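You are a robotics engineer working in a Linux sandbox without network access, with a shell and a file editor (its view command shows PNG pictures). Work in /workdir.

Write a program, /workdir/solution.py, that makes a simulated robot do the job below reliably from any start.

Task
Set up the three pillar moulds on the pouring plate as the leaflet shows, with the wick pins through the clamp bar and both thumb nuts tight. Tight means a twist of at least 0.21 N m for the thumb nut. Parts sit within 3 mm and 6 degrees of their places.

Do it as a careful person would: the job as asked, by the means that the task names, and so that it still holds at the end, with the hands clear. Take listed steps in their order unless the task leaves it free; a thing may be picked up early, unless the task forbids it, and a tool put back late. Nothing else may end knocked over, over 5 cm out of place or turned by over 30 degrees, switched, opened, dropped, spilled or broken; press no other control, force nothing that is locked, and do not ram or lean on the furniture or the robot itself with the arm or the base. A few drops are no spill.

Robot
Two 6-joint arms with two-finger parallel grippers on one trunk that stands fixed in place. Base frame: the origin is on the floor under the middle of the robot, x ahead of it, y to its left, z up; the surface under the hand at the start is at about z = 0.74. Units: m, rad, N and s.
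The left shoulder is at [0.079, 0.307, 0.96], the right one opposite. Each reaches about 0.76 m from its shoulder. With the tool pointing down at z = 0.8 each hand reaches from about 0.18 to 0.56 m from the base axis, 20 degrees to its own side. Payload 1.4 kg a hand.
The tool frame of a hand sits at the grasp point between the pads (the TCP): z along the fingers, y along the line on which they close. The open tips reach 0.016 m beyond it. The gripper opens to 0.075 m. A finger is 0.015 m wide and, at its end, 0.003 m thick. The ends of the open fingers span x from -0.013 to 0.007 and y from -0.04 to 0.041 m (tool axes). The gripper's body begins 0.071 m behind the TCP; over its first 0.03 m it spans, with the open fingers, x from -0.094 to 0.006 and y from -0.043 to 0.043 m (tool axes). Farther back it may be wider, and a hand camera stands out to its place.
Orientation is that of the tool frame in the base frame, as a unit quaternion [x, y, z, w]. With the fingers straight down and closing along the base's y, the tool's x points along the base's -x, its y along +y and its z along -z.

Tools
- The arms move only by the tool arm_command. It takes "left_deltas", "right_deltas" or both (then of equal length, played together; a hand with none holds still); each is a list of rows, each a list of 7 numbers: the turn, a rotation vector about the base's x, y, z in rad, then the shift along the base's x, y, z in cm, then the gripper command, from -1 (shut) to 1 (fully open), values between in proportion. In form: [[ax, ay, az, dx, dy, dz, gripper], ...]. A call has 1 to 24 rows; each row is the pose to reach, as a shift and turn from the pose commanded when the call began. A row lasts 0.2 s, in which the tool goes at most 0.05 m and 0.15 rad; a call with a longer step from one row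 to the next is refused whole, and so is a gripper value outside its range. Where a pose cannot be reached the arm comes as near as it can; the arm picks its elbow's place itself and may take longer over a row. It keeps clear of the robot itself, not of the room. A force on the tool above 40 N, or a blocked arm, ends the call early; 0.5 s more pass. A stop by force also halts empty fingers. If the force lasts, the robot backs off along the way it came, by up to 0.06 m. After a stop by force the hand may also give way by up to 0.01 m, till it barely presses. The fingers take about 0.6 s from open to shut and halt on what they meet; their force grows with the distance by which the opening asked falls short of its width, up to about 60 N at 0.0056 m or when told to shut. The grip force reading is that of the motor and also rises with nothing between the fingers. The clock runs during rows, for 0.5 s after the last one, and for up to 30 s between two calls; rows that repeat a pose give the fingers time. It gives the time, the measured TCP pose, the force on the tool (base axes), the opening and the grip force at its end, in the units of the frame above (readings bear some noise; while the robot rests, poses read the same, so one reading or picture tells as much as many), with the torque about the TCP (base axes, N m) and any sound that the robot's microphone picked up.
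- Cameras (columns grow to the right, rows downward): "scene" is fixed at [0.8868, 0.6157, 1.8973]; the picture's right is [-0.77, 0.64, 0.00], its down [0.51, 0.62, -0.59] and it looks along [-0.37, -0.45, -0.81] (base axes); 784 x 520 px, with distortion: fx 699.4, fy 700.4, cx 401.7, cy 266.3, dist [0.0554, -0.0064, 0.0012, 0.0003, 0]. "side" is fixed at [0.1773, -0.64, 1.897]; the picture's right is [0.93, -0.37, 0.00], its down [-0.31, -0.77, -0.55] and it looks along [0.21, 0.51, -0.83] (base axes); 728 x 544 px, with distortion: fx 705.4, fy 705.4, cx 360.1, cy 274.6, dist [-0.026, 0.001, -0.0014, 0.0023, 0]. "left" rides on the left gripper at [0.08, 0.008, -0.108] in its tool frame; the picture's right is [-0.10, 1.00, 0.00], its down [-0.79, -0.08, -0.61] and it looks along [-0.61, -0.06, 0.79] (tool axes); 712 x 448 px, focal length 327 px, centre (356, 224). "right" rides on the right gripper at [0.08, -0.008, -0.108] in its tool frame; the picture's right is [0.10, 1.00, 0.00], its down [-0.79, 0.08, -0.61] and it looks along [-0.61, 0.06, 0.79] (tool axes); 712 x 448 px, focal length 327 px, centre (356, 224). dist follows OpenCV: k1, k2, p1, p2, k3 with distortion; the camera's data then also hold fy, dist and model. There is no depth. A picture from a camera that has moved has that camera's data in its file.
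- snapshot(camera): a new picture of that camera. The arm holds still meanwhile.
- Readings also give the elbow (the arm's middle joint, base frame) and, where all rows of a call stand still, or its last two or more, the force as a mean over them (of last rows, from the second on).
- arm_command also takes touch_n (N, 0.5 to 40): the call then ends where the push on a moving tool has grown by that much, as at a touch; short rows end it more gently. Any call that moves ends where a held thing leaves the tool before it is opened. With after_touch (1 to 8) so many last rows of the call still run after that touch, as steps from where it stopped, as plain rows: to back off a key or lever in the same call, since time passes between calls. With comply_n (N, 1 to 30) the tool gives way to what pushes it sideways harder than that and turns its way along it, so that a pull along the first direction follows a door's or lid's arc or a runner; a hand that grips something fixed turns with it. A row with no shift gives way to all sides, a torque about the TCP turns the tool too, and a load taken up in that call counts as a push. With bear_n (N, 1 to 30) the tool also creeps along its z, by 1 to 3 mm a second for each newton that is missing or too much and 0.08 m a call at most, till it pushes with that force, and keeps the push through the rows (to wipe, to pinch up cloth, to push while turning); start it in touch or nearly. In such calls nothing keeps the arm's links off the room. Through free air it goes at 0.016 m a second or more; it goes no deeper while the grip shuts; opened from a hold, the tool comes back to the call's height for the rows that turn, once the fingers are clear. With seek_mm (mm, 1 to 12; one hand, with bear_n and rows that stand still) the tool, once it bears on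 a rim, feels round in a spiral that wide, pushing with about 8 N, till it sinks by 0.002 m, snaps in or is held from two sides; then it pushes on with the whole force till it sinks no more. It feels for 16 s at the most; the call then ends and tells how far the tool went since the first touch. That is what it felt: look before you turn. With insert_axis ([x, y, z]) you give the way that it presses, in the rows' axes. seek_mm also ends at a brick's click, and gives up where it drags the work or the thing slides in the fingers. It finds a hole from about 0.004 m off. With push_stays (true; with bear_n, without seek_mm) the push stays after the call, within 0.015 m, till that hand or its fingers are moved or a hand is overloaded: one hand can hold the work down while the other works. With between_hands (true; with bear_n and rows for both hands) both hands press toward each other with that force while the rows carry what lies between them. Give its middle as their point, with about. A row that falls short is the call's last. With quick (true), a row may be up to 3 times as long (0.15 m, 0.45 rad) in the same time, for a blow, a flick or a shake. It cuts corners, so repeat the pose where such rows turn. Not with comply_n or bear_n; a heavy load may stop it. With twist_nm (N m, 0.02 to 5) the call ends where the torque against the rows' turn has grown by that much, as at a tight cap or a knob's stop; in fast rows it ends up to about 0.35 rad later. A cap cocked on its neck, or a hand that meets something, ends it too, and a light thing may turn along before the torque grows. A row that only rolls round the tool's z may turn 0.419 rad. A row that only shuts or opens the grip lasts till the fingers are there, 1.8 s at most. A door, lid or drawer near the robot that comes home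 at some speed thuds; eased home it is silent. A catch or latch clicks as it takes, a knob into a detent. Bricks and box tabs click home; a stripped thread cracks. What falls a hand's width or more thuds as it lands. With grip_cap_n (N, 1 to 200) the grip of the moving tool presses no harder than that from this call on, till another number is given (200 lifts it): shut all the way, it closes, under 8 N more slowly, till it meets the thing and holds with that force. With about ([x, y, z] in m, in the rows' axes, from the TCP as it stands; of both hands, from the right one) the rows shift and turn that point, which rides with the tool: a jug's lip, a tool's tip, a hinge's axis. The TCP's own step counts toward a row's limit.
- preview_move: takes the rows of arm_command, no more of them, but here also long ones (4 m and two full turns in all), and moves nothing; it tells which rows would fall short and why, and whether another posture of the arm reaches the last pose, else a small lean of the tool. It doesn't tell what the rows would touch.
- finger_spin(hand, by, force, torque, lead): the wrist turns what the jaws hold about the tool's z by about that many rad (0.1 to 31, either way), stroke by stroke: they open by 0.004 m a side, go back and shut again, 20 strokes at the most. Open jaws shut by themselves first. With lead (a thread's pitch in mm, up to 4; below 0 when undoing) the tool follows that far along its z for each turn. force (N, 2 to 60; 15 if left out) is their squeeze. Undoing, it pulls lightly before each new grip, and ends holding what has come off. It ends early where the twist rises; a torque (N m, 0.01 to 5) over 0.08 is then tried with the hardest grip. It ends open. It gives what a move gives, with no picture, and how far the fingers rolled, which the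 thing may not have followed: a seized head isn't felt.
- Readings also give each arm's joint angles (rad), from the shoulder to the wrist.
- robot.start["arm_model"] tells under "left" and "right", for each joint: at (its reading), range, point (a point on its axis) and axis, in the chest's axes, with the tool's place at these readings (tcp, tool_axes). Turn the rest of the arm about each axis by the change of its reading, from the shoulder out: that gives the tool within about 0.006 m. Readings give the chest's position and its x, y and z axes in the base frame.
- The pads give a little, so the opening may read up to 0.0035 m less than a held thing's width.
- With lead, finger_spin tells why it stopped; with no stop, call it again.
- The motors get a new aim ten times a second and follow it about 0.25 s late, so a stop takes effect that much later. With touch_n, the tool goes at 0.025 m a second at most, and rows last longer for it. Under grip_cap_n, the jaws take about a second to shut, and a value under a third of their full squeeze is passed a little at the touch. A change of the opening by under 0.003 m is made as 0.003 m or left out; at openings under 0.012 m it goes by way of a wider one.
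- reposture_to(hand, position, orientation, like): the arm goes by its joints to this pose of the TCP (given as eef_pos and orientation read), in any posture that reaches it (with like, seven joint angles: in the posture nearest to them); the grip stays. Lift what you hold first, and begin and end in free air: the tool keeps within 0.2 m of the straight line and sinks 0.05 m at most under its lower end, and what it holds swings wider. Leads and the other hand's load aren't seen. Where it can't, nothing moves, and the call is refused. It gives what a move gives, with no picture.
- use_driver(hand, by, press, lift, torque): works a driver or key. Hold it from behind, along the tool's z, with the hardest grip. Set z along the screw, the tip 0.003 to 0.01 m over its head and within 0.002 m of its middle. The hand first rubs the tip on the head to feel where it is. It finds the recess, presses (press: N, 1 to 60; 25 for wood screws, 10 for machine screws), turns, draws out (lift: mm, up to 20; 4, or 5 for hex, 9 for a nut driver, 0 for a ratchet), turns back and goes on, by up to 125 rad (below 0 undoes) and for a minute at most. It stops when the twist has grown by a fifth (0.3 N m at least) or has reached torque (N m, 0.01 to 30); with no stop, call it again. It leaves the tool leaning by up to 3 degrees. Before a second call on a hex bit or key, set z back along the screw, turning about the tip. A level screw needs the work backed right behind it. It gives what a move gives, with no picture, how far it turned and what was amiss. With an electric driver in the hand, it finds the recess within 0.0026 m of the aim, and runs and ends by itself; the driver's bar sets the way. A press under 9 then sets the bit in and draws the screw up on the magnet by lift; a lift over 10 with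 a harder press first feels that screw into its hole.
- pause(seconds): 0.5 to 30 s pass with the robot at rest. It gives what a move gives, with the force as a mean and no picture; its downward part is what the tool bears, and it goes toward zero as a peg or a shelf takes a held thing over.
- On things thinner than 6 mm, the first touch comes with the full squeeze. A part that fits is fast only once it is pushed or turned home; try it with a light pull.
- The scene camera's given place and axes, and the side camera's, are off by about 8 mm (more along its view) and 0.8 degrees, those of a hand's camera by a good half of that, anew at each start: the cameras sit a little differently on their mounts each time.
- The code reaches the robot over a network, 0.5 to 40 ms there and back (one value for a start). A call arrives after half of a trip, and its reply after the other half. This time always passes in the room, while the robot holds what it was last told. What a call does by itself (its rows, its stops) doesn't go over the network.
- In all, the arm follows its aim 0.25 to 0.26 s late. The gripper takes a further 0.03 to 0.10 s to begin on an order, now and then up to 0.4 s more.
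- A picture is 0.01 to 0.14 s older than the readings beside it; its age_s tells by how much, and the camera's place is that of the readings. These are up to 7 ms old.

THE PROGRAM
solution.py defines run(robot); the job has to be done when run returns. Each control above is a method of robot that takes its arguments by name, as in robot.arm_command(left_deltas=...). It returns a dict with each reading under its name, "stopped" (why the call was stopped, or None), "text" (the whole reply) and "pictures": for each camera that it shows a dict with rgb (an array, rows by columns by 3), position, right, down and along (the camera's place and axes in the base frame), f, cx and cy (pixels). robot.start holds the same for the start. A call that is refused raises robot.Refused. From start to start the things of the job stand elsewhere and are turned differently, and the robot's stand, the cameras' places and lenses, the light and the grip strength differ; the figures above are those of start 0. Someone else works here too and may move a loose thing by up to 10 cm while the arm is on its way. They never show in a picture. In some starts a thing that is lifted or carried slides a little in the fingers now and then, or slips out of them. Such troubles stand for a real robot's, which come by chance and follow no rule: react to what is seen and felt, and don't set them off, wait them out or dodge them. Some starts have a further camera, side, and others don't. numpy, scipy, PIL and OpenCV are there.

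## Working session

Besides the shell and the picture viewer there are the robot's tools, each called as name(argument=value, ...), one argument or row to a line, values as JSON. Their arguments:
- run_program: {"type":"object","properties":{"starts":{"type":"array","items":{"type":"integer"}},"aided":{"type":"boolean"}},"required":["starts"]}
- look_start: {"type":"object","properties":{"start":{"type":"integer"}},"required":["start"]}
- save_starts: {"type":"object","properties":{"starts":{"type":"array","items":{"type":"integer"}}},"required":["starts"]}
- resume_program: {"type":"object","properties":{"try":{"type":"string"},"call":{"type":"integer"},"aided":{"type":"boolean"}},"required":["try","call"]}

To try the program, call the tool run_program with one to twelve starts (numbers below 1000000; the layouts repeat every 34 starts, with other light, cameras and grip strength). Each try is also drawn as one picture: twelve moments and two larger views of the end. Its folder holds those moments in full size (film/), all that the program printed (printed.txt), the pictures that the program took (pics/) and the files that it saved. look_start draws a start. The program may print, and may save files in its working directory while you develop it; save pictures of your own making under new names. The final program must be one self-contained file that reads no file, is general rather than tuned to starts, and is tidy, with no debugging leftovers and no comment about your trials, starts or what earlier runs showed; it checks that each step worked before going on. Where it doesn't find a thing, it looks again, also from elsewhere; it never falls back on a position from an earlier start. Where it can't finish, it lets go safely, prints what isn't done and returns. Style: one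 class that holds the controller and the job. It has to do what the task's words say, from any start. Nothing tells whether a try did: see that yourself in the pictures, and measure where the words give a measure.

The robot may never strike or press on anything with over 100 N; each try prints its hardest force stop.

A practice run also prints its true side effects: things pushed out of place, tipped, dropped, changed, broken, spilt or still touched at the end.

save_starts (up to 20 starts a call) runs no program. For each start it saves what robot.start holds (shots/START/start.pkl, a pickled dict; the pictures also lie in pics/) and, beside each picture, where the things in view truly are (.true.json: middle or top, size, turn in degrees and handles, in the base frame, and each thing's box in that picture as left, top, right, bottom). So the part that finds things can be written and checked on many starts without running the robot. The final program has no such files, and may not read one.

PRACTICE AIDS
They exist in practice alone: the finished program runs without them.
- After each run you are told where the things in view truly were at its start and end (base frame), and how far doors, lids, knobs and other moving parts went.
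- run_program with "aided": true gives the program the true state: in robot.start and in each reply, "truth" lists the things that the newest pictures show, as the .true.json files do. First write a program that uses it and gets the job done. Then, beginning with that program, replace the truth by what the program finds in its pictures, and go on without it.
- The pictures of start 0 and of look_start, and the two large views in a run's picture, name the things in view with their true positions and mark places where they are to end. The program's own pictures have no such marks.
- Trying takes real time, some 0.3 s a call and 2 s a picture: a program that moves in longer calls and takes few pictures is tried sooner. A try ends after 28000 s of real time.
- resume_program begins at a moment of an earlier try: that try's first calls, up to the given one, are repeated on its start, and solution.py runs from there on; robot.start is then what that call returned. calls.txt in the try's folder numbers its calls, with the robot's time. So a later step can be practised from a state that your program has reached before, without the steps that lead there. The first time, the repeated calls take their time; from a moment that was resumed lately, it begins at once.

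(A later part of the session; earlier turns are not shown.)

run_program(
  starts=[12,30,3,13,19,4,20,26,11,29],
  aided=true,
)

```text
start 12: the program ran to its end; ended at 1274 s after 578 calls; force stops 0; side effects: none; picture: runs/048_start12/film.png
truly, at the start (base frame, m): pouring plate middle [0.41, 0.125, 0.822], turned -91.0 degrees; hexagon seal middle [0.355, 0.356, 0.761], turned -91.0 degrees; wick pin middle [0.456, 0.444, 0.805], turned -91.0 degrees; hexagon mould tube middle [0.246, -0.102, 0.793], turned -91.0 degrees; round seal middle [0.255, 0.357, 0.761], turned -91.0 degrees; wick pin middle [0.356, 0.446, 0.805], turned -91.0 degrees; round mould tube middle [0.446, -0.106, 0.793], turned -91.0 degrees; square seal middle [0.455, 0.354, 0.761], turned -91.0 degrees; wick pin middle [0.256, 0.447, 0.805], turned -91.0 degrees; square mould tube middle [0.346, -0.104, 0.793], turned -91.0 degrees; clamp bar middle [0.307, 0.099, 0.757], turned 91.0 degrees; nylon collar middle [0.245, -0.192, 0.755], turned -91.0 degrees; nylon collar middle [0.31, -0.194, 0.755], turned -91.0 degrees; thumb nut middle [0.38, -0.195, 0.758], turned -91.0 degrees; thumb nut middle [0.45, -0.196, 0.758], turned -91.0 degrees; lavender pane middle [0.503, 0.62, 0.807], turned -90.0 degrees
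truly, at the end (base frame, m): pouring plate middle [0.413, 0.124, 0.822], turned -91.0 degrees; hexagon seal middle [0.415, 0.201, 0.773], turned -151.0 degrees; wick pin middle [0.412, 0.124, 0.829], turned -172.0 degrees; hexagon mould tube middle [0.247, -0.103, 0.793], turned -91.0 degrees; round seal middle [0.412, 0.125, 0.773], turned 158.0 degrees; wick pin middle [0.414, 0.202, 0.829], turned -162.0 degrees; round mould tube middle [0.447, -0.106, 0.793], turned -91.0 degrees; square seal middle [0.411, 0.045, 0.773], turned -92.0 degrees; wick pin middle [0.515, 0.171, 0.752], turned -154.0 degrees; square mould tube middle [0.347, -0.104, 0.793], turned -91.0 degrees; clamp bar middle [0.307, 0.099, 0.757], turned 91.0 degrees; nylon collar middle [0.245, -0.193, 0.755], turned -91.0 degrees; nylon collar middle [0.31, -0.194, 0.755], turned -91.0 degrees; thumb nut middle [0.38, -0.195, 0.758], turned -91.0 degrees; thumb nut middle [0.45, -0.196, 0.758], turned -91.0 degrees; lavender pane middle [0.503, 0.62, 0.807], turned -90.0 degrees
12 {'seal': 2, 'pin': 3}
DROP 110 round seal f=0.89 at [ -3. -13.  43.] -> [ 0. -9. 26.] tilt 8 BAD
TROUBLE 111 the round seal slipped out of the fingers
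DROP 150 round seal f=0.66 at [-0. -4. 33.] -> [ 2. -3. 24.] tilt 5 BAD
TROUBLE 151 the round seal slipped out of the fingers
DROP 301 wick pin f=0.85 at [-80. -17.  64.] -> [-79. -16.  86.] tilt 0 BAD
TROUBLE 302 the wick pin slipped out of the fingers
TROUBLE 428 the wick pin does not go home
TROUBLE 511 the wick pin does not go home
DROP 545 wick pin f=0.70 at [-52. -70.  68.] -> [-49. -66.  55.] tilt 4 BAD
TROUBLE 546 the wick pin slipped out of the fingers
TROUBLE 575 the wick pin is out of reach
TROUBLE 576 the wick pin is out of reach
TROUBLE 576 the wick pin is out of reach
TROUBLE 576 the wick pin is out of reach
TROUBLE 576 the wick pin is out of reach
TROUBLE 576 the wick pin is out of reach
TROUBLE 576 the wick pin is out of reach
FAILED wick pin at the square pocket the wick pin is out of reach

start 30: the program ran to its end; ended at 677 s after 386 calls; force stops 0; side effects: none; picture: runs/048_start30/film.png
truly, at the start (base frame, m): pouring plate middle [0.413, 0.254, 0.822], turned -91.0 degrees; hexagon seal middle [0.358, 0.485, 0.761], turned -91.0 degrees; wick pin middle [0.461, 0.573, 0.805], turned -91.0 degrees; hexagon mould tube middle [0.247, 0.028, 0.793], turned -91.0 degrees; round seal middle [0.258, 0.488, 0.761], turned -91.0 degrees; wick pin middle [0.361, 0.575, 0.805], turned -91.0 degrees; round mould tube middle [0.447, 0.023, 0.793], turned -91.0 degrees; square seal middle [0.458, 0.483, 0.761], turned -91.0 degrees; wick pin middle [0.261, 0.578, 0.805], turned -91.0 degrees; square mould tube middle [0.347, 0.026, 0.793], turned -91.0 degrees; clamp bar middle [0.263, 0.258, 0.757], turned -91.0 degrees; nylon collar middle [0.244, -0.062, 0.755], turned -91.0 degrees; nylon collar middle [0.309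, -0.063, 0.755], turned -91.0 degrees; thumb nut middle [0.379, -0.065, 0.758], turned -91.0 degrees; thumb nut middle [0.449, -0.067, 0.758], turned -91.0 degrees; pillar mould work board middle [0.353, 0.256, 0.745], turned -91.0 degrees
truly, at the end (base frame, m): pouring plate middle [0.414, 0.254, 0.822], turned -92.0 degrees; hexagon seal middle [0.416, 0.332, 0.773], turned -152.0 degrees; wick pin middle [0.413, 0.254, 0.829], turned -112.0 degrees; hexagon mould tube middle [0.247, 0.028, 0.793], turned -91.0 degrees; round seal middle [0.413, 0.254, 0.773], turned -105.0 degrees; wick pin middle [0.448, 0.326, 0.82], turned -170.0 degrees; round mould tube middle [0.447, 0.023, 0.793], turned -91.0 degrees; square seal middle [0.412, 0.176, 0.773], turned -92.0 degrees; wick pin middle [0.476, 0.33, 0.77], turned 2.0 degrees; square mould tube middle [0.347, 0.026, 0.793], turned -91.0 degrees; clamp bar middle [0.263, 0.258, 0.757], turned -91.0 degrees; nylon collar middle [0.245, -0.062, 0.755], turned -91.0 degrees; nylon collar middle [0.31, -0.064, 0.755], turned -91.0 degrees; thumb nut middle [0.38, -0.065, 0.758], turned -91.0 degrees; thumb nut middle [0.45, -0.067, 0.758], turned -91.0 degrees; pillar mould work board middle [0.353, 0.255, 0.745], turned -91.0 degrees
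30 {'seal': 2, 'pin': 3}
DROP 29 round seal f=0.63 at [ -47. -102.   48.] -> [ -49. -102.   10.] tilt 0 
TROUBLE 30 the round seal slipped out of the fingers
DROP 67 hexagon seal f=0.60 at [ -64. -115.   48.] -> [ -70. -110.   16.] tilt 15 BAD
TROUBLE 68 the hexagon seal slipped out of the fingers
DROP 130 wick pin f=0.92 at [-79.  -4.  55.] -> [-65.  54.  20.] tilt 111 BAD
TROUBLE 131 the wick pin slipped out of the fingers
TROUBLE 260 the wick pin does not go home
DROP 324 wick pin f=0.96 at [ 1. -4. 54.] -> [ 0. -0. 78.] tilt 0 BAD
TROUBLE 325 the way to the plate is blocked
TROUBLE 384 the wick pin is out of reach
TROUBLE 385 the wick pin is out of reach
TROUBLE 385 the wick pin is out of reach
TROUBLE 385 the wick pin is out of reach
TROUBLE 385 the wick pin is out of reach
TROUBLE 385 the wick pin is out of reach
TROUBLE 385 the wick pin is out of reach
FAILED wick pin at the square pocket the wick pin is out of reach

start 3: the program ran to its end; ended at 763 s after 502 calls; force stops 0; side effects: none; picture: runs/048_start3/film.png
truly, at the start (base frame, m): pouring plate middle [0.417, 0.254, 0.822], turned -92.0 degrees; hexagon seal middle [0.364, 0.485, 0.761], turned -92.0 degrees; wick pin middle [0.467, 0.572, 0.805], turned -92.0 degrees; hexagon mould tube middle [0.249, 0.029, 0.793], turned -92.0 degrees; round seal middle [0.264, 0.489, 0.761], turned -92.0 degrees; wick pin middle [0.367, 0.575, 0.805], turned -92.0 degrees; round mould tube middle [0.449, 0.022, 0.793], turned -92.0 degrees; square seal middle [0.464, 0.482, 0.761], turned -92.0 degrees; wick pin middle [0.267, 0.579, 0.805], turned -92.0 degrees; square mould tube middle [0.349, 0.026, 0.793], turned -92.0 degrees; clamp bar middle [0.267, 0.259, 0.757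], turned -92.0 degrees; nylon collar middle [0.246, -0.061, 0.755], turned -92.0 degrees; nylon collar middle [0.311, -0.063, 0.755], turned -92.0 degrees; thumb nut middle [0.381, -0.065, 0.758], turned -92.0 degrees; thumb nut middle [0.451, -0.068, 0.758], turned -92.0 degrees; pillar mould work board middle [0.357, 0.256, 0.745], turned -92.0 degrees
truly, at the end (base frame, m): pouring plate middle [0.417, 0.254, 0.822], turned -92.0 degrees; hexagon seal middle [0.419, 0.332, 0.773], turned -152.0 degrees; wick pin middle [0.414, 0.175, 0.829], turned -152.0 degrees; hexagon mould tube middle [0.249, 0.029, 0.793], turned -92.0 degrees; round seal middle [0.417, 0.254, 0.773], turned -72.0 degrees; wick pin middle [0.417, 0.255, 0.829], turned -125.0 degrees; round mould tube middle [0.449, 0.022, 0.793], turned -92.0 degrees; square seal middle [0.414, 0.176, 0.773], turned -92.0 degrees; wick pin middle [0.419, 0.331, 0.829], turned 165.0 degrees; square mould tube middle [0.349, 0.026, 0.793], turned -92.0 degrees; clamp bar middle [0.267, 0.259, 0.757], turned -92.0 degrees; nylon collar middle [0.246, -0.061, 0.755], turned -92.0 degrees; nylon collar middle [0.311, -0.063, 0.755], turned -92.0 degrees; thumb nut middle [0.381, -0.065, 0.758], turned -92.0 degrees; thumb nut middle [0.451, -0.068, 0.758], turned -92.0 degrees; pillar mould work board middle [0.357, 0.256, 0.745], turned -92.0 degrees
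3 {'seal': 2, 'pin': 3}
DROP 35 round seal f=0.82 at [-10. -26.  47.] -> [-10. -23.  26.] tilt 0 BAD
TROUBLE 36 the round seal slipped out of the fingers
TROUBLE 46 the hexagon seal is not where it was
DROP 94 round seal f=0.79 at [-2. -4. 37.] -> [-2. -4. 25.] tilt 6 BAD
TROUBLE 95 the round seal slipped out of the fingers
DROP 187 wick pin f=0.97 at [-78.  -1.  51.] -> [-78.   1.  85.] tilt 5 BAD
TROUBLE 188 the way to the plate is blocked
TROUBLE 238 the wick pin does not go home
DROP 282 wick pin f=0.93 at [-2. -3. 53.] -> [-0. 11. 79.] tilt 12 BAD
TROUBLE 283 the way to the plate is blocked
TROUBLE 329 the wick pin is stuck
TROUBLE 402 the wick pin does not go home
DROP 449 wick pin f=0.97 at [76. -4. 53.] -> [77.  1. 84.] tilt 9 BAD
TROUBLE 450 the way to the plate is blocked
TROUBLE 489 the wick pin does not go home

start 13: the program ran to its end; ended at 621 s after 313 calls; force stops 0; side effects: none; picture: runs/048_start13/film.png
truly, at the start (base frame, m): pouring plate middle [0.408, 0.23, 0.822], turned -90.0 degrees; hexagon seal middle [0.348, 0.46, 0.761], turned -90.0 degrees; wick pin middle [0.448, 0.55, 0.805], turned -90.0 degrees; hexagon mould tube middle [0.248, 0.0, 0.793], turned -90.0 degrees; round seal middle [0.248, 0.46, 0.761], turned -90.0 degrees; wick pin middle [0.348, 0.55, 0.805], turned -90.0 degrees; round mould tube middle [0.448, 0.0, 0.793], turned -90.0 degrees; square seal middle [0.448, 0.46, 0.761], turned -90.0 degrees; wick pin middle [0.248, 0.55, 0.805], turned -90.0 degrees; square mould tube middle [0.348, 0.0, 0.793], turned -90.0 degrees; clamp bar middle [0.258, 0.23, 0.757], turned -90.0 degrees; nylon collar middle [0.248, -0.09, 0.755], turned -90.0 degrees; nylon collar middle [0.313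, -0.09, 0.755], turned -90.0 degrees; thumb nut middle [0.383, -0.09, 0.758], turned -90.0 degrees; thumb nut middle [0.453, -0.09, 0.758], turned -90.0 degrees; pillar mould work board middle [0.348, 0.23, 0.745], turned -90.0 degrees
truly, at the end (base frame, m): pouring plate middle [0.408, 0.23, 0.822], turned -90.0 degrees; hexagon seal middle [0.408, 0.308, 0.773], turned -151.0 degrees; wick pin middle [0.32, 0.249, 0.77], turned 56.0 degrees; hexagon mould tube middle [0.248, 0.0, 0.793], turned -90.0 degrees; round seal middle [0.408, 0.23, 0.773], turned -95.0 degrees; wick pin middle [0.453, 0.201, 0.78], turned -123.0 degrees; round mould tube middle [0.448, 0.0, 0.793], turned -90.0 degrees; square seal middle [0.408, 0.152, 0.773], turned -91.0 degrees; wick pin middle [0.409, 0.308, 0.829], turned -164.0 degrees; square mould tube middle [0.348, 0.0, 0.793], turned -90.0 degrees; clamp bar middle [0.258, 0.23, 0.757], turned -90.0 degrees; nylon collar middle [0.248, -0.09, 0.755], turned -90.0 degrees; nylon collar middle [0.313, -0.09, 0.755], turned -90.0 degrees; thumb nut middle [0.383, -0.09, 0.758], turned -90.0 degrees; thumb nut middle [0.453, -0.09, 0.758], turned -90.0 degrees; pillar mould work board middle [0.348, 0.23, 0.745], turned -90.0 degrees
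13 {'pin': 2, 'tube': 2}
DROP 104 wick pin f=0.88 at [-76. -10.  57.] -> [-78.  -2.  86.] tilt 7 BAD
TROUBLE 105 the way to the plate is blocked
DROP 169 wick pin f=0.84 at [-11. -21.  65.] -> [-12. -13.  86.] tilt 0 BAD
TROUBLE 170 the wick pin slipped out of the fingers
TROUBLE 268 the wick pin is not where it was
TROUBLE 295 the wick pin is not where it was
TROUBLE 312 the wick pin is out of reach
TROUBLE 312 the wick pin is out of reach
TROUBLE 312 the wick pin is out of reach
TROUBLE 312 the wick pin is out of reach
FAILED wick pin at the round pocket the wick pin is out of reach

start 19: the program ran to its end; ended at 990 s after 459 calls; force stops 0; side effects: none; picture: runs/048_start19/film.png
truly, at the start (base frame, m): pouring plate middle [0.5, 0.187, 0.822], turned -88.0 degrees; hexagon seal middle [0.432, 0.415, 0.761], turned -88.0 degrees; wick pin middle [0.529, 0.508, 0.805], turned -88.0 degrees; hexagon mould tube middle [0.347, -0.048, 0.793], turned -88.0 degrees; round seal middle [0.332, 0.412, 0.761], turned -88.0 degrees; wick pin middle [0.429, 0.505, 0.805], turned -88.0 degrees; round mould tube middle [0.547, -0.041, 0.793], turned -88.0 degrees; square seal middle [0.532, 0.419, 0.761], turned -88.0 degrees; wick pin middle [0.329, 0.502, 0.805], turned -88.0 degrees; square mould tube middle [0.447, -0.045, 0.793], turned -88.0 degrees; clamp bar middle [0.371, 0.149, 0.757], turned -92.0 degrees; nylon collar middle [0.35, -0.138, 0.755], turned -88.0 degrees; nylon collar middle [0.415, -0.136, 0.755], turned -88.0 degrees; thumb nut middle [0.485, -0.133, 0.758], turned -88.0 degrees; thumb nut middle [0.555, -0.131, 0.758], turned -88.0 degrees; pillar mould work board middle [0.44, 0.185, 0.745], turned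 -88.0 degrees
truly, at the end (base frame, m): pouring plate middle [0.5, 0.188, 0.822], turned -88.0 degrees; hexagon seal middle [0.497, 0.266, 0.773], turned -148.0 degrees; wick pin middle [0.584, 0.243, 0.759], turned 134.0 degrees; hexagon mould tube middle [0.348, -0.048, 0.793], turned -88.0 degrees; round seal middle [0.499, 0.188, 0.773], turned -63.0 degrees; wick pin middle [0.514, 0.216, 0.781], turned -159.0 degrees; round mould tube middle [0.547, -0.041, 0.793], turned -88.0 degrees; square seal middle [0.503, 0.11, 0.773], turned -89.0 degrees; wick pin middle [0.484, 0.322, 0.771], turned -105.0 degrees; square mould tube middle [0.447, -0.044, 0.793], turned -88.0 degrees; clamp bar middle [0.371, 0.149, 0.757], turned -92.0 degrees; nylon collar middle [0.351, -0.138, 0.755], turned -88.0 degrees; nylon collar middle [0.416, -0.136, 0.755], turned -88.0 degrees; thumb nut middle [0.485, -0.133, 0.758], turned -88.0 degrees; thumb nut middle [0.555, -0.131, 0.758], turned -88.0 degrees; pillar mould work board middle [0.44, 0.185, 0.745], turned -88.0 degrees
19 {'pin': 2, 'tube': 2}
DROP 104 wick pin f=0.88 at [-78. -11.  62.] -> [-78. -10.  86.] tilt 5 BAD
TROUBLE 105 the way to the plate is blocked
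TROUBLE 161 the wick pin does not go home
TROUBLE 180 the wick pin is not where it was
TROUBLE 245 the wick pin does not sit in its place
TROUBLE 249 the wick pin is not where it was
TROUBLE 426 the wick pin is not where it was
TROUBLE 458 the wick pin is out of reach
FAILED wick pin at the hexagon pocket the wick pin is out of reach

start 4: the program ran to its end; ended at 726 s after 406 calls; force stops 0; side effects: none; picture: runs/048_start4/film.png
truly, at the start (base frame, m): pouring plate middle [0.504, 0.202, 0.822], turned -90.0 degrees; hexagon seal middle [0.443, 0.432, 0.761], turned -90.0 degrees; wick pin middle [0.543, 0.522, 0.805], turned -90.0 degrees; hexagon mould tube middle [0.345, -0.028, 0.793], turned -90.0 degrees; round seal middle [0.343, 0.432, 0.761], turned -90.0 degrees; wick pin middle [0.443, 0.522, 0.805], turned -90.0 degrees; round mould tube middle [0.545, -0.028, 0.793], turned -90.0 degrees; square seal middle [0.543, 0.432, 0.761], turned -90.0 degrees; wick pin middle [0.343, 0.522, 0.805], turned -90.0 degrees; square mould tube middle [0.445, -0.028, 0.793], turned -90.0 degrees; clamp bar middle [0.354, 0.202, 0.757], turned -90.0 degrees; nylon collar middle [0.345, -0.118, 0.755], turned -90.0 degrees; nylon collar middle [0.41, -0.118, 0.755], turned -90.0 degrees; thumb nut middle [0.48, -0.118, 0.758], turned -90.0 degrees; thumb nut middle [0.55, -0.118, 0.758], turned -90.0 degrees; pillar mould work board middle [0.444, 0.202, 0.745], turned -90.0 degrees
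truly, at the end (base frame, m): pouring plate middle [0.5, 0.258, 0.822], turned -88.0 degrees; hexagon seal middle [0.497, 0.336, 0.773], turned -148.0 degrees; wick pin middle [0.5, 0.259, 0.829], turned -149.0 degrees; hexagon mould tube middle [0.497, 0.336, 0.817], turned 91.0 degrees; round seal middle [0.499, 0.258, 0.773], turned -63.0 degrees; wick pin middle [0.498, 0.336, 0.829], turned -173.0 degrees; round mould tube middle [0.499, 0.258, 0.817], turned -56.0 degrees; square seal middle [0.503, 0.18, 0.773], turned -88.0 degrees; wick pin middle [0.502, 0.181, 0.829], turned -128.0 degrees; square mould tube middle [0.503, 0.18, 0.817], turned -89.0 degrees; clamp bar middle [0.354, 0.202, 0.757], turned -90.0 degrees; nylon collar middle [0.345, -0.118, 0.755], turned -90.0 degrees; nylon collar middle [0.41, -0.118, 0.755], turned -90.0 degrees; thumb nut middle [0.48, -0.118, 0.758], turned -90.0 degrees; thumb nut middle [0.55, -0.118, 0.758], turned -90.0 degrees; pillar mould work board middle [0.444, 0.202, 0.745], turned -90.0 degrees
4 {'pin': 2, 'tube': 2}
DROP 116 wick pin f=0.74 at [-83. -53.  69.] -> [ -87. -123.   13.] tilt 88 BAD
TROUBLE 117 the wick pin slipped out of the fingers
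DROP 172 wick pin f=0.98 at [-0. -1. 50.] -> [-1. -1. 78.] tilt 0 BAD
TROUBLE 173 the way to the plate is blocked
TROUBLE 219 the plate is not where it was
DROP 263 hexagon tube f=0.77 at [-25. -14. 173.] -> [  8. -82.  32.] tilt 97 BAD
TROUBLE 264 the hexagon tube slipped out of the fingers
DROP 339 hexagon tube f=1.00 at [-80.  -0. 144.] -> [-79.  -0.  66.] tilt 0 BAD
TROUBLE 340 the hexagon tube slipped out of the fingers

start 20: the program ran to its end; ended at 872 s after 468 calls; force stops 0; side effects: mr tube square was dropped, not set down; mr tube round was dropped, not set down; mr tube hexagon was dropped, not set down; picture: runs/048_start20/film.png
truly, at the start (base frame, m): pouring plate middle [0.465, 0.139, 0.822], turned -92.0 degrees; hexagon seal middle [0.412, 0.371, 0.761], turned -92.0 degrees; wick pin middle [0.515, 0.458, 0.805], turned -92.0 degrees; hexagon mould tube middle [0.297, -0.085, 0.793], turned -92.0 degrees; round seal middle [0.312, 0.374, 0.761], turned -92.0 degrees; wick pin middle [0.415, 0.461, 0.805], turned -92.0 degrees; round mould tube middle [0.497, -0.092, 0.793], turned -92.0 degrees; square seal middle [0.512, 0.368, 0.761], turned -92.0 degrees; wick pin middle [0.315, 0.464, 0.805], turned -92.0 degrees; square mould tube middle [0.397, -0.089, 0.793], turned -92.0 degrees; clamp bar middle [0.315, 0.144, 0.757], turned -92.0 degrees; nylon collar middle [0.294, -0.175, 0.755], turned -92.0 degrees; nylon collar middle [0.359, -0.178, 0.755], turned -92.0 degrees; thumb nut middle [0.429, -0.18, 0.758], turned -92.0 degrees; thumb nut middle [0.499, -0.182, 0.758], turned -92.0 degrees; lavender pane middle [0.553, 0.62, 0.807], turned -90.0 degrees
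truly, at the end (base frame, m): pouring plate middle [0.465, 0.139, 0.822], turned -92.0 degrees; hexagon seal middle [0.468, 0.217, 0.773], turned -152.0 degrees; wick pin middle [0.462, 0.061, 0.829], turned -149.0 degrees; hexagon mould tube middle [0.468, 0.217, 0.817], turned -153.0 degrees; round seal middle [0.465, 0.139, 0.773], turned 142.0 degrees; wick pin middle [0.465, 0.14, 0.829], turned -132.0 degrees; round mould tube middle [0.465, 0.139, 0.817], turned 19.0 degrees; square seal middle [0.462, 0.062, 0.773], turned -92.0 degrees; wick pin middle [0.468, 0.218, 0.829], turned 131.0 degrees; square mould tube middle [0.462, 0.062, 0.817], turned 178.0 degrees; clamp bar middle [0.281, 0.144, 0.757], turned -106.0 degrees; nylon collar middle [0.294, -0.175, 0.755], turned -92.0 degrees; nylon collar middle [0.359, -0.178, 0.755], turned -92.0 degrees; thumb nut middle [0.429, -0.18, 0.758], turned -92.0 degrees; thumb nut middle [0.499, -0.182, 0.758], turned -92.0 degrees; lavender pane middle [0.553, 0.62, 0.807], turned -90.0 degrees
20 {'tube': 4}
TROUBLE 170 the hexagon tube is not where it was
DROP 189 hexagon tube f=0.61 at [ 62. -77. 217.] -> [ 23. -52.  36.] tilt 76 BAD
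TROUBLE 190 the hexagon tube slipped out of the fingers
TROUBLE 277 the wick pin does not go home
DROP 349 square tube f=0.62 at [106. -54. 174.] -> [  88. -124.   30.] tilt 77 BAD
TROUBLE 350 the square tube slipped out of the fingers
DROP 417 round tube f=0.79 at [ 30. -35. 189.] -> [ 80. -90.  25.] tilt 90 BAD
TROUBLE 418 the round tube slipped out of the fingers

start 26: the program ran to its end; ended at 782 s after 379 calls; force stops 0; side effects: mr tube hexagon was dropped, not set down; mr tube round was dropped, not set down; picture: runs/048_start26/film.png
truly, at the start (base frame, m): pouring plate middle [0.511, 0.182, 0.822], turned -90.0 degrees; hexagon seal middle [0.451, 0.412, 0.761], turned -90.0 degrees; wick pin middle [0.551, 0.502, 0.805], turned -90.0 degrees; hexagon mould tube middle [0.351, -0.048, 0.793], turned -90.0 degrees; round seal middle [0.351, 0.412, 0.761], turned -90.0 degrees; wick pin middle [0.451, 0.502, 0.805], turned -90.0 degrees; round mould tube middle [0.551, -0.048, 0.793], turned -90.0 degrees; square seal middle [0.551, 0.412, 0.761], turned -90.0 degrees; wick pin middle [0.351, 0.502, 0.805], turned -90.0 degrees; square mould tube middle [0.451, -0.048, 0.793], turned -90.0 degrees; clamp bar middle [0.368, 0.23, 0.757], turned 59.0 degrees; nylon collar middle [0.351, -0.138, 0.755], turned -90.0 degrees; nylon collar middle [0.416, -0.138, 0.755], turned -90.0 degrees; thumb nut middle [0.486, -0.138, 0.758], turned -90.0 degrees; thumb nut middle [0.556, -0.138, 0.758], turned -90.0 degrees; pillar mould work board middle [0.451, 0.182, 0.745], turned -90.0 degrees
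truly, at the end (base frame, m): pouring plate middle [0.511, 0.182, 0.822], turned -90.0 degrees; hexagon seal middle [0.511, 0.26, 0.773], turned -150.0 degrees; wick pin middle [0.51, 0.104, 0.829], turned -135.0 degrees; hexagon mould tube middle [0.511, 0.26, 0.817], turned 89.0 degrees; round seal middle [0.511, 0.183, 0.773], turned 167.0 degrees; wick pin middle [0.455, 0.179, 0.773], turned -70.0 degrees; round mould tube middle [0.433, 0.175, 0.782], turned -91.0 degrees; square seal middle [0.511, 0.104, 0.773], turned -90.0 degrees; wick pin middle [0.511, 0.261, 0.829], turned 139.0 degrees; square mould tube middle [0.511, 0.104, 0.817], turned -91.0 degrees; clamp bar middle [0.368, 0.23, 0.757], turned 59.0 degrees; nylon collar middle [0.351, -0.138, 0.755], turned -90.0 degrees; nylon collar middle [0.416, -0.138, 0.755], turned -90.0 degrees; thumb nut middle [0.486, -0.138, 0.758], turned -90.0 degrees; thumb nut middle [0.556, -0.138, 0.758], turned -90.0 degrees; pillar mould work board middle [0.451, 0.182, 0.745], turned -90.0 degrees
26 {'tube': 4}
DROP 179 hexagon tube f=0.83 at [-51. -29. 137.] -> [-15. -95.  23.] tilt 90 BAD
TROUBLE 180 the hexagon tube slipped out of the fingers
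DROP 252 hexagon tube f=0.67 at [-119.  -30.  205.] -> [-252. -184.   23.] tilt 90 BAD
TROUBLE 253 the hexagon tube slipped out of the fingers
DROP 305 round tube f=0.91 at [ -1. -11. 144.] -> [  8. -78.  31.] tilt 100 BAD
TROUBLE 306 the round tube slipped out of the fingers
TROUBLE 378 the wick pin is out of reach
TROUBLE 378 the wick pin is out of reach
TROUBLE 378 the wick pin is out of reach
TROUBLE 378 the wick pin is out of reach
TROUBLE 378 the wick pin is out of reach
TROUBLE 378 the wick pin is out of reach
FAILED wick pin at the round pocket the wick pin is out of reach

start 11: the program ran to its end; ended at 4645 s after 1327 calls; force stops 0; side effects: none; picture: runs/048_start11/film.png
truly, at the start (base frame, m): pouring plate middle [0.413, 0.242, 0.822], turned -92.0 degrees; hexagon seal middle [0.36, 0.474, 0.761], turned -92.0 degrees; wick pin middle [0.463, 0.56, 0.805], turned -92.0 degrees; hexagon mould tube middle [0.245, 0.017, 0.793], turned -92.0 degrees; round seal middle [0.261, 0.477, 0.761], turned -92.0 degrees; wick pin middle [0.363, 0.564, 0.805], turned -92.0 degrees; round mould tube middle [0.445, 0.011, 0.793], turned -92.0 degrees; square seal middle [0.46, 0.47, 0.761], turned -92.0 degrees; wick pin middle [0.264, 0.567, 0.805], turned -92.0 degrees; square mould tube middle [0.345, 0.014, 0.793], turned -92.0 degrees; clamp bar middle [0.263, 0.247, 0.757], turned -92.0 degrees; nylon collar middle [0.242, -0.073, 0.755], turned -92.0 degrees; nylon collar middle [0.307, -0.075, 0.755], turned -92.0 degrees; thumb nut middle [0.377, -0.077, 0.758], turned -92.0 degrees; thumb nut middle [0.447, -0.08, 0.758], turned -92.0 degrees; pillar mould work board middle [0.353, 0.244, 0.745], turned -92.0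 degrees
truly, at the end (base frame, m): pouring plate middle [0.413, 0.242, 0.822], turned -92.0 degrees; hexagon seal middle [0.415, 0.32, 0.773], turned -152.0 degrees; wick pin middle [0.409, 0.163, 0.829], turned -103.0 degrees; hexagon mould tube middle [0.562, 0.257, 0.767], turned 173.0 degrees; round seal middle [0.413, 0.241, 0.773], turned -127.0 degrees; wick pin middle [0.563, 0.211, 0.748], turned -4.0 degrees; round mould tube middle [0.445, 0.011, 0.793], turned -92.0 degrees; square seal middle [0.41, 0.163, 0.773], turned -91.0 degrees; wick pin middle [0.411, 0.377, 0.771], turned -176.0 degrees; square mould tube middle [0.345, 0.014, 0.793], turned -92.0 degrees; clamp bar middle [0.263, 0.247, 0.757], turned -92.0 degrees; nylon collar middle [0.242, -0.073, 0.755], turned -92.0 degrees; nylon collar middle [0.307, -0.075, 0.755], turned -92.0 degrees; thumb nut middle [0.377, -0.077, 0.758], turned -92.0 degrees; thumb nut middle [0.447, -0.08, 0.758], turned -92.0 degrees; pillar mould work board middle [0.353, 0.244, 0.745], turned -92.0 degrees
11 {'tube': 4}
TROUBLE 20 the round seal is not where it was
DROP 176 hexagon tube f=0.78 at [-14.   0. 159.] -> [-20. 148.  16.] tilt 90 BAD
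TROUBLE 177 the hexagon tube slipped out of the fingers
TROUBLE 518 no wick pin is to be seen
TROUBLE 695 no wick pin is to be seen
TROUBLE 836 no wick pin is to be seen
TROUBLE 955 the wick pin is not where it was
TROUBLE 1191 no wick pin is to be seen
TROUBLE 1325 no wick pin is to be seen
FAILED wick pin at the hexagon pocket no wick pin is to be seen

start 29: the program ran to its end; ended at 799 s after 348 calls; force stops 0; side effects: none; picture: runs/048_start29/film.png
truly, at the start (base frame, m): pouring plate middle [0.411, 0.192, 0.822], turned -91.0 degrees; hexagon seal middle [0.356, 0.424, 0.761], turned -91.0 degrees; wick pin middle [0.458, 0.511, 0.805], turned -91.0 degrees; hexagon mould tube middle [0.246, -0.034, 0.793], turned -91.0 degrees; round seal middle [0.256, 0.426, 0.761], turned -91.0 degrees; wick pin middle [0.358, 0.514, 0.805], turned -91.0 degrees; round mould tube middle [0.446, -0.038, 0.793], turned -91.0 degrees; square seal middle [0.456, 0.421, 0.761], turned -91.0 degrees; wick pin middle [0.258, 0.516, 0.805], turned -91.0 degrees; square mould tube middle [0.346, -0.036, 0.793], turned -91.0 degrees; clamp bar middle [0.261, 0.196, 0.757], turned -91.0 degrees; nylon collar middle [0.244, -0.124, 0.755], turned -91.0 degrees; nylon collar middle [0.309, -0.126, 0.755], turned -91.0 degrees; thumb nut middle [0.379, -0.127, 0.758], turned -91.0 degrees; thumb nut middle [0.449, -0.129, 0.758], turned -91.0 degrees; pillar mould work board middle [0.351, 0.194, 0.745], turned -91.0 degrees
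truly, at the end (base frame, m): pouring plate middle [0.411, 0.192, 0.822], turned -91.0 degrees; hexagon seal middle [0.413, 0.271, 0.773], turned -151.0 degrees; wick pin middle [0.409, 0.115, 0.829], turned -166.0 degrees; hexagon mould tube middle [0.539, 0.306, 0.77], turned -55.0 degrees; round seal middle [0.411, 0.193, 0.773], turned -142.0 degrees; wick pin middle [0.411, 0.192, 0.829], turned -147.0 degrees; round mould tube middle [0.446, -0.038, 0.793], turned -91.0 degrees; square seal middle [0.409, 0.114, 0.773], turned -91.0 degrees; wick pin middle [0.499, 0.302, 0.762], turned 73.0 degrees; square mould tube middle [0.409, 0.114, 0.817], turned -92.0 degrees; clamp bar middle [0.261, 0.196, 0.757], turned -91.0 degrees; nylon collar middle [0.244, -0.124, 0.755], turned -91.0 degrees; nylon collar middle [0.309, -0.126, 0.755], turned -91.0 degrees; thumb nut middle [0.379, -0.127, 0.758], turned -91.0 degrees; thumb nut middle [0.449, -0.129, 0.758], turned -91.0 degrees; pillar mould work board middle [0.351, 0.194, 0.745], turned -91.0 degrees
29 {'tube': 4}
DROP 171 hexagon tube f=0.99 at [-78.   1. 144.] -> [-79.   1.  66.] tilt 0 BAD
TROUBLE 172 the hexagon tube slipped out of the fingers
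DROP 217 hexagon tube f=0.98 at [-78.   1. 141.] -> [-116.  126.   19.] tilt 99 BAD
TROUBLE 218 the hexagon tube slipped out of the fingers
TROUBLE 346 the wick pin is out of reach
TROUBLE 346 the wick pin is out of reach
TROUBLE 346 the wick pin is out of reach
TROUBLE 346 the wick pin is out of reach
TROUBLE 346 the wick pin is out of reach
TROUBLE 346 the wick pin is out of reach
FAILED wick pin at the hexagon pocket the wick pin is out of reach
```

```bash
cd /workdir; for d in runs/0[2-4]*; do [ -f $d/log.txt ] && awk -v d=$d '/^DROP/{last=NR} /TROUBLE.*slipped out/{ if (NR-last>6 || !last) print d, $0}' $d/log.txt; done | cut -c1-150; echo; grep -h "left the tool" runs/0[34]*/log.txt | head -30 | cut -c1-200
```

```text
runs/033_start14  TROUBLE 36 101.3 RuntimeError('the plate slipped out of the fingers')
runs/033_start27  TROUBLE 371 598.0 RuntimeError('the thumb nut slipped out of the fingers')
runs/033_start27  TROUBLE 384 613.1 RuntimeError('the thumb nut slipped out of the fingers')
runs/040_start10  TROUBLE 40 100.1 RuntimeError('the plate slipped out of the fingers')
runs/040_start14  TROUBLE 43 99.9 RuntimeError('the plate slipped out of the fingers')
runs/040_start14  TROUBLE 54 125.3 RuntimeError('the plate slipped out of the fingers')
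runs/041_start10  TROUBLE 93 190.7 RuntimeError('the clamp bar slipped out of the fingers')
runs/041_start14  TROUBLE 100 184.3 RuntimeError('the square seal slipped out of the fingers')
runs/044_start14  TROUBLE 302 461.4 RuntimeError('the clamp bar slipped out of the fingers')
runs/044_start18  TROUBLE 327 488.8 RuntimeError('the thumb nut slipped out of the fingers')
runs/044_start2  TROUBLE 380 552.4 RuntimeError('the thumb nut slipped out of the fingers')
runs/044_start24  TROUBLE 81 154.8 RuntimeError('the square seal slipped out of the fingers')
runs/044_start28  TROUBLE 80 152.7 RuntimeError('the square seal slipped out of the fingers')
runs/047_start11  TROUBLE 204 335.1 RuntimeError('the round tube slipped out of the fingers')

   ! 36 101.3 stopped in row 10 (left hand): the held thing left the tool; the commanded pose is now the measured one {} [517.  42. 780.] 10.2
   ! 371 598.0 stopped in row 7 (right hand): the held thing left the tool; the commanded pose is now the measured one {} [ 489. -164.  879.] 0.0
   ! 384 613.1 stopped in row 4 (right hand): the held thing left the tool; the commanded pose is now the measured one {} [ 494. -207.  789.] 0.0
   ! 33 83.0 stopped in row 2 (left hand): the held thing left the tool; the commanded pose is now the measured one {} [337. 358. 778.] 39.2
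   ! 41 91.0 stopped in row 2 (left hand): the held thing left the tool; the commanded pose is now the measured one {} [337. 359. 778.] 33.4
   ! 36 88.8 stopped in row 2 (left hand): the held thing left the tool; the commanded pose is now the measured one {} [442. 270. 778.] 38.2
   ! 73 141.1 stopped in row 1 (right hand): the held thing left the tool; the commanded pose is now the measured one {} [501. 119. 790.] 38.2
   ! 55 109.0 stopped in row 2 (left hand): the held thing left the tool; the commanded pose is now the measured one {} [485. 412. 778.] 38.3
   ! 63 117.9 stopped in row 2 (left hand): the held thing left the tool; the commanded pose is now the measured one {} [484. 414. 779.] 38.6
   ! 72 127.0 stopped in row 2 (left hand): the held thing left the tool; the commanded pose is now the measured one {} [486. 413. 779.] 37.1
   ! 84 138.0 stopped in row 2 (left hand): the held thing left the tool; the commanded pose is now the measured one {} [486. 414. 779.] 37.1
   ! 92 146.2 stopped in row 2 (left hand): the held thing left the tool; the commanded pose is now the measured one {} [486. 414. 778.] 37.1
   ! 107 159.6 stopped in row 2 (left hand): the held thing left the tool; the commanded pose is now the measured one {} [488. 416. 779.] 37.1
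   ! 40 100.1 stopped in row 9 (left hand): the held thing left the tool; the commanded pose is now the measured one {} [517. 148. 782.] 0.0
   ! 88 189.3 stopped in row 2 (left hand): the held thing left the tool; the commanded pose is now the measured one {} [504. 379. 777.] 37.8
   ! 102 206.8 stopped in row 2 (left hand): the held thing left the tool; the commanded pose is now the measured one {} [508. 381. 778.] 38.2
   ! 110 216.1 stopped in row 2 (left hand): the held thing left the tool; the commanded pose is now the measured one {} [508. 380. 778.] 38.2
   ! 123 228.0 stopped in row 1 (left hand): the held thing left the tool; the commanded pose is now the measured one {} [509. 380. 784.] 38.2
   ! 150 268.4 stopped in row 2 (left hand): the held thing left the tool; the commanded pose is now the measured one {} [408. 387. 779.] 41.4
   ! 158 276.5 stopped in row 2 (left hand): the held thing left the tool; the commanded pose is now the measured one {} [406. 387. 778.] 41.4
   ! 167 285.4 stopped in row 2 (left hand): the held thing left the tool; the commanded pose is now the measured one {} [408. 387. 777.] 41.4
   ! 178 295.9 stopped in row 2 (left hand): the held thing left the tool; the commanded pose is now the measured one {} [409. 388. 779.] 41.4
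   ! 186 304.2 stopped in row 2 (left hand): the held thing left the tool; the commanded pose is now the measured one {} [406. 390. 778.] 41.4
   ! 194 312.4 stopped in row 2 (left hand): the held thing left the tool; the commanded pose is now the measured one {} [408. 390. 777.] 41.4
   ! 43 103.0 stopped in row 1 (left hand): the held thing left the tool; the commanded pose is now the measured one {} [340. 357. 782.] 38.3
   ! 43 99.9 stopped in row 6 (left hand): the held thing left the tool; the commanded pose is now the measured one {} [533.  40. 781.] 0.0
   ! 54 125.3 stopped in row 14 (left hand): the held thing left the tool; the commanded pose is now the measured one {} [483.  44. 782.] 0.0
   ! 67 142.5 stopped in row 2 (left hand): the held thing left the tool; the commanded pose is now the measured one {} [491. 275. 778.] 38.0
   ! 87 168.1 stopped in row 1 (left hand): the held thing left the tool; the commanded pose is now the measured one {} [445. 295. 780.] 38.3
   ! 138 238.3 stopped in row 2 (left hand): the held thing left the tool; the commanded pose is now the measured one {} [596. 271. 780.] 33.7
```

```bash
cd /workdir; awk '/^DROP 104/,0' runs/048_start19/log.txt | cut -c1-210 | head -120
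```

```text
DROP 104 wick pin f=0.88 at [-78. -11.  62.] -> [-78. -10.  86.] tilt 5 BAD
 TROUBLE 105 205.8 RuntimeError('the way to the plate is blocked')
STEP 5 wick pin at the hexagon pocket
  look 107 left t=207.3 [-1.2 -1.   0.2] [ 0.1 -0.3 -0. ] ppl1.01 cba1.07 hse0.95 wpi0.81 0.3  slid [4.8 0.2 7.4] [-0.8 -1.2 -0.1]
  look 109 left t=208.6 [-0.5  0.8  0.1] [ 0.  -0.1  0.1] ppl1.02 cba1.10 hse0.93 wpi0.87 rse1.03 0.2  slid [-0.2  0.1  0.7] [-0.  -1.1  0. ]
  settle True 7 [[-0.0, 1.0, 3.2], [-0.0, 1.0, 3.2]] sag [  1.   6.  21. -35. -21.  -2.] fr [ 2. 10.  6.  6.  6.  3.]
  look 119 left t=217.2 [-0.1  0.1  0.3] [0.1 0.1 0. ] ppl0.98 cba1.10 hse0.78 wpi0.87 0.2  slid [-0.1  0.   0.3] [-0.  -0.1 -0. ]
    off [-0.   1.6 10.1] [ 0.3 -0.5  0.1] [[-0.5, 0.6, 14.5]]
  look 122 left t=219.3 [-0.6  0.1  0.1] [-0.  -0.   0.1] ppl1.01 cba1.12 hse0.91 wpi0.87 0.2  slid [-0.3  0.1  0.8] [-0.1 -0.4  0. ]
  settle True 4 [[-0.8, 0.1, 2.4], [-0.8, 0.1, 2.4]] sag [ -1.  16.  17. -40. -25.  -2.] fr [ 1. 11.  5.  6.  6.  3.]
  look 129 left t=225.7 [0.  0.2 0.1] [0.1 0.  0. ] ppl1.01 cba1.12 hse0.80 wpi0.92 0.2  slid [-0.1 -0.   0.5] [ 0. -0. -0.]
    off [0.1 1.1 8.7] [ 0.1 -0.2  0. ] [[-0.3, 0.4, 15.6]]
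  look 132 left t=227.9 [-0.4  0.7 -0.1] [ 0.1 -0.   0. ] ppl0.99 cba1.15 hse0.84 wpi0.96 rse1.04 0.3  slid [-0.1 -0.   0.5] [-0.   0.2 -0. ]
  settle True 5 [[0.9, 0.0, -0.4], [0.9, 0.0, -0.4]] sag [  0.  16.  18. -33. -27.  -3.] fr [ 2. 11.  7.  6.  6.  3.]
  look 140 left t=234.9 [-0.  -0.3  0.4] [0.1 0.1 0.1] ppl1.04 cba1.13 hse0.80 wpi0.97 0.2  slid [-0.2  0.   0.5] [-0. -0.  0.]
    off [-0.2  1.1  6.7] [ 0.4 -0.3 -0. ] [[-0.4, 1.0, 12.8]]
  look 143 left t=237.5 [-0.4 -0.1 -0.3] [-0.2  0.1  0. ] ppl1.06 cba1.15 hse0.87 wpi0.94 rse1.09 0.3  slid [-2.3 -0.   1.4] [ 0.  -0.5 -0. ]
  settle False 14 [[1.9, -0.2, 0.9], [1.9, -0.2, 0.9]] sag [ -5.  38.  36. -11. -21.  -1.] fr [ 2. 12.  4.  6.  7.  2.]
  look 160 left t=251.3 [ 0.1 -0.2  0.8] [ 0.  -0.1  0. ] ppl1.04 cba1.15 hse0.79 wpi0.86 rse1.04 0.3  slid [-6.7  0.5 -3.6] [-0.8 -6.9  0. ]
    off [ 5.1 -6.4 11.2] [-6.  -3.4 -0.1] [[-0.1, -0.6, 17.2]]
 TROUBLE 161 252.6 RuntimeError('the wick pin does not go home')
STEP 5 wick pin at the hexagon pocket
  look 164 left t=256.4 [-0.2  0.5 -0.5] [-0.1  0.1  0.1] ppl1.07 cba1.17 hse0.92 wpi0.76 rse1.04 0.2  slid [-2.1  0.3  0.3] [-0.1 -0.8 -0. ]
  look 166 left t=257.6 [-0.4 -0.7 -0.1] [-0.1  0.1 -0. ] ppl1.07 cba1.18 hse0.92 wpi1.10 0.3  slid [-9.1 -1.2  6.2] [ 1.6 -9.7  0.3]
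  settle True 7 [[0.0, 0.2, -3.1], [0.0, 0.2, -3.1]] sag [ -3.  13.  18. -49. -27.  -6.] fr [ 2. 13.  4.  8.  5.  3.]
  look 176 left t=266.4 [-0.6  0.6 -0.1] [ 0.  -0.1  0. ] ppl1.00 cba1.17 hse0.94 wpi1.10 0.2  slid [-11.   -0.7  -1.4] [ 0.3 -6.6  0.2]
    off [  1.4 -10.    0.1] [-6.7  0.9 -0.6] [[0.8, -1.0, 13.6]]
    off [  1.4 -10.    0.1] [-6.7  0.9 -0.6] [[0.8, -1.0, 13.6]]
  look 180 left t=270.4 [-0.3  0.3 -0.3] [ 0.1 -0.   0.1] ppl0.98 cba1.19 hse0.89 wpi0.62 rse0.97 0.4 
  FORGET wick pin [492. 264. 776.] 0.6236333666836525
   cmp wick pin [492.1 263.8 829.7] [ 12.1 -56.2  58.7] -104.3 -113.0 tilt 110 rel [-133.5  -16.    20. ]
 TROUBLE 180 270.4 RuntimeError('the wick pin is not where it was')
  look 183 left t=277.5 [-0.7  0.3 -0.4] [-0.1 -0.  -0.1] ppl1.14 hse0.91 rse1.03 sse1.02 wpi1.11 0.2 
  finds [] 56
  fallen [('wick pin', 0.69, [-260.0, 106.0, 33.0], 62), ('wick pin', 0.63, [-270.0, 120.0, 17.0], 83), ('wick pin', 0.62, [-119.0, 85.0, 12.0], 94), ('wick pin', 0.6, [-116.0, 85.0, 12.0], 98)] 65
  look 185 left t=291.3 [-0.5 -0.4  0. ] [ 0.   0.3 -0.2] ppl1.06 wpi0.64 0.2 
  refuted wick pin 62
   cmp wick pin [604.3 443.  783.6] [ 75.3 -66.  -21.4] -151.6 -88.0 tilt 0 rel [-321.    38.6   54. ]
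  look 187 left t=293.0 [ 0.3 -0.4 -0.1] [ 0.   0.2 -0.1] ppl1.05 hse0.95 wpi1.13 wpi0.73 0.2 
  look 189 left t=297.7 [-0.4  0.   0. ] [0.  0.  0.1] wpi1.13 wpi0.71 0.1 
  refuted wick pin 80
   cmp wick pin [618.9 453.9 764.9] [ 89.9 -55.1 -40.1] -172.8 -88.0 tilt 0 rel [-321.    38.4   54. ]
  look 191 left t=302.7 [-0.2 -0.4 -0.4] [ 0.   0.1 -0.1] ppl1.07 cba0.96 hse0.90 rse1.05 wpi0.59 0.2 
  refuted wick pin 94
   cmp wick pin [583.3 301.9 763.2] [103.3 -18.1  -7.8] 3.9 -113.0 tilt 110 rel [-133.5  -16.1   20. ]
  look 193 left t=304.8 [-0.4 -0.8 -0.2] [ 0.1  0.2 -0.1] ppl1.09 hse0.96 rse1.07 wpi0.79 0.2 
  look 195 left t=309.4 [-0.6 -0.9  0.1] [-0.1 -0.1 -0.1] wpi1.16 wpi0.83 0.1 
  refuted wick pin 86
   cmp wick pin [623.5 327.2 765.6] [143.5   7.2  -5.4] 0.3 -113.0 tilt 110 rel [-133.5  -16.6   20. ]
  look 197 left t=313.0 [0.3 0.2 0.2] [ 0.1 -0.2  0.2] ppl1.19 cba1.16 hse0.87 rse1.03 sse1.00 stu1.15 0.2 
  finds [] 68
  fallen [] 77
  look 199 left t=325.5 [0.4 0.2 0.4] [-0.  -0.1  0.1] ppl1.17 cba1.17 htu1.10 0.1 
  finds [] 78
  fallen [] 85
  look 201 left t=335.7 [ 0.2 -0.2  0.5] [-0.1 -0.2 -0.1] ppl1.13 cba1.18 wpi1.09 0.1 
  finds [] 85
  fallen [('wick pin', 0.6, [-144.0, -23.0, 14.0], 84)] 95
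  look 203 left t=348.0 [-0.   0.3  0.3] [ 0.1  0.1 -0.1] ppl1.12 cba1.08 hse0.88 wpi1.06 wpi0.85 0.2 
  look 205 left t=352.2 [-0.2  0.4  0.3] [-0.1 -0.1  0.1] ppl1.09 hse0.93 wpi1.14 rse1.03 wpi0.68 0.2 
  refuted wick pin 77
   cmp wick pin [476.5 318.9 765.8] [-3.5 -1.1 -5.2] 19.1 -113.0 tilt 110 rel [-133.5  -16.7   20. ]
  look 207 left t=355.9 [-0.1  0.9  0.2] [ 0.1 -0.1 -0.2] ppl1.06 cba1.13 wpi1.09 0.1 
  finds [] 96
  fallen [('wick pin', 0.58, [-373.0, -204.0, 20.0], 84), ('wick pin', 0.53, [-271.0, -236.0, 20.0], 95)] 101
  look 209 left t=363.8 [ 0.3 -0.2  0.1] [-0.  -0.1 -0.2] ppl1.12 cba1.14 wpi1.08 wpi0.94 0.1 
  look 211 left t=368.0 [-0.3 -0.   0.3] [-0.  -0.1 -0. ] wpi1.13 wpi1.08 wpi0.73 0.1 
  confirmed wick pin 85
   cmp wick pin [295.8 560.8 749.3] [-133.2   55.8  -55.7] 90.5 -88.0 tilt 0 rel [-319.7  -62.9   54. ]
STEP 5 wick pin at the hexagon pocket
 grasp wick pin 1.4 left 0
  look 213 left t=371.6 [-0.5  0.6  0. ] [0.  0.  0.1] wpi1.07 wpi1.12 wpi0.59 0.1 
  look 215 left t=373.2 [-0.5  0.2 -0.1] [-0.   0.   0.1] wpi1.11 wpi1.05 wpi0.88 0.1 
  jaws 2.1 33.2
  look 222 left t=389.3 [-0.5 -0.4 -0.3] [ 0.  -0.2  0. ] ppl1.06 cba1.11 hse0.90 wpi0.99 0.2  slid [-2.  -0.1 -0.2] [ 0.  -1.4 -0. ]
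  look 224 left t=390.8 [-0.7 -1.1  0.2] [-0.1 -0.1 -0.1] ppl1.05 cba1.11 hse0.91 wpi0.97 0.2  slid [-0.1  0.   0.5] [-0.   0.2 -0. ]
  settle False 14 [[3.0, -0.4, 4.5], [3.0, -0.4, 4.5]] sag [-11.  51.  50. -53. -12.  -6.] fr [ 4. 16. 11.  8.  6.  3.]
  look 241 left t=404.7 [-0.1 -0.7  0.3] [-0.1 -0.1  0.1] ppl1.04 cba1.13 hse0.61 rse1.06 htu0.97 0.4  slid [-0.  0.  0.] [-0. -0.  0.]
    off [ 12.6 -46.1 -37. ] [-7.6 -1.  -2.7] [[1.2, -6.1, 5.7]]
    off [ 12.6 -46.1 -37. ] [-7.6 -1.  -2.7] [[1.2, -6.1, 5.7]]
  look 245 left t=409.1 [-0.6  0.5 -0.4] [ 0.2  0.  -0. ] ppl0.93 cba1.13 hse0.88 wpi0.73 rse0.88 0.5 
   cmp wick pin [492.5 255.  830.4] [-13.5  39.   44.4] -74.4 -169.0 tilt 91 rel [-27.8   6.8  35. ]
    off [  1.1 -10.2   0.8] [-0.1  0.4  0. ] []
 TROUBLE 245 409.1 RuntimeError('the wick pin does not sit in its place')
STEP 5 wick pin at the hexagon pocket
 grasp wick pin 2.0 left 10
  look 249 left t=418.9 [-0.8  0.6  0.1] [0.  0.1 0. ] ppl1.06 hse0.84 wpi0.38 rse0.97 sse1.08 wpi0.73 0.4 
  FORGET wick pin [492. 255. 776.] 0.37893739403119203
 TROUBLE 249 418.9 RuntimeError('the wick pin is not where it was')
  look 251 left t=421.1 [-0.2  0.1 -0.1] [0.  0.  0.1] ppl1.12 hse0.81 rse0.98 sse0.94 wpi1.09 0.2 
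  finds [] 107
  fallen [('wick pin', 0.66, [-116.0, 83.0, 13.0], 94), ('wick pin', 0.63, [-36.0, 92.0, 5.0], 96), ('wick pin', 0.62, [-89.0, 80.0, 17.0], 98), ('wick pin', 0.52, [-128.0, 110.0, 22.0], 83)] 118
  look 253 left t=435.7 [-0.4 -0.8 -0.4] [ 0.1  0.1 -0.1] ppl1.05 cba0.94 hse0.86 rse0.96 wpi0.60 0.3 
  refuted wick pin 94
   cmp wick pin [581.1 298.7 764.5] [ 96.1 -23.3  -6.5] 3.6 -106.0 tilt 110 rel [-134.3  -11.6   20. ]
  look 255 left t=438.1 [-0.7  0.1 -0.7] [0.2 0.1 0.1] ppl1.07 cba1.08 rse0.96 sse0.98 wpi0.68 0.3 
  refuted wick pin 96
   cmp wick pin [591.  218.6 756.2] [ 85.    2.6 -29.8] 171.4 -169.0 tilt 91 rel [-27.8   6.7  35. ]
  look 257 left t=440.3 [-0.2 -0.6 -0.5] [ 0.1  0.1 -0.1] ppl1.07 cba1.00 hse0.90 rse0.97 wpi0.61 0.2 
  refuted wick pin 98
   cmp wick pin [578.7 271.9 768.4] [ 72.7  55.9 -17.6] 8.2 -169.0 tilt 91 rel [-27.8   6.7  35. ]
  look 259 left t=442.6 [-0.3 -0.6 -0.1] [ 0.1  0.2 -0.2] ppl1.07 cba1.17 hse0.89 rse0.97 wpi0.80 0.2 
  look 261 left t=447.3 [-0.5 -0.6 -0.1] [-0.1 -0.  -0.1] wpi1.16 wpi0.82 0.1 
  refuted wick pin 82
   cmp wick pin [625.7 332.6 761.4] [140.7  10.6  -9.6] -2.9 -106.0 tilt 110 rel [-134.3  -12.    20. ]
  look 263 left t=451.5 [0.6 0.5 0.2] [ 0.1 -0.1  0.2] ppl1.20 cba1.20 hse0.86 rse0.95 sse0.95 htu1.12 0.3 
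  finds [] 121
  fallen [] 131
  look 265 left t=464.3 [-0.1  0.2  0.3] [-0.  -0.1 -0.1] ppl1.18 cba1.21 0.1 
  finds [] 131
  fallen [('wick pin', 0.5, [-93.0, -233.0, 23.0], 84)] 139
  look 267 left t=474.8 [-0.2  0.4  0.5] [ 0.  -0.1  0.2] ppl1.18 cba1.18 wpi0.64 0.1 
  refuted wick pin 84
   cmp wick pin [265.8 274.3 774.1] [-219.2  -47.7    3.1] 0.4 -106.0 tilt 110 rel [-134.3  -11.8   20. ]
  look 269 left t=479.0 [ 0.  -0.1  0. ] [ 0.  -0.  -0.1] ppl1.14 cba1.17 wpi0.84 0.1 
  finds [] 140
  fallen [] 148
  look 271 left t=489.9 [-0.3  0.6  0.6] [-0.1  0.  -0.1] ppl1.11 wpi1.14 0.1 
  finds [] 148
  fallen [('wick pin', 0.66, [-244.0, 58.0, 36.0], 71), ('wick pin', 0.54, [-171.0, 56.0, 36.0], 71)] 154
```

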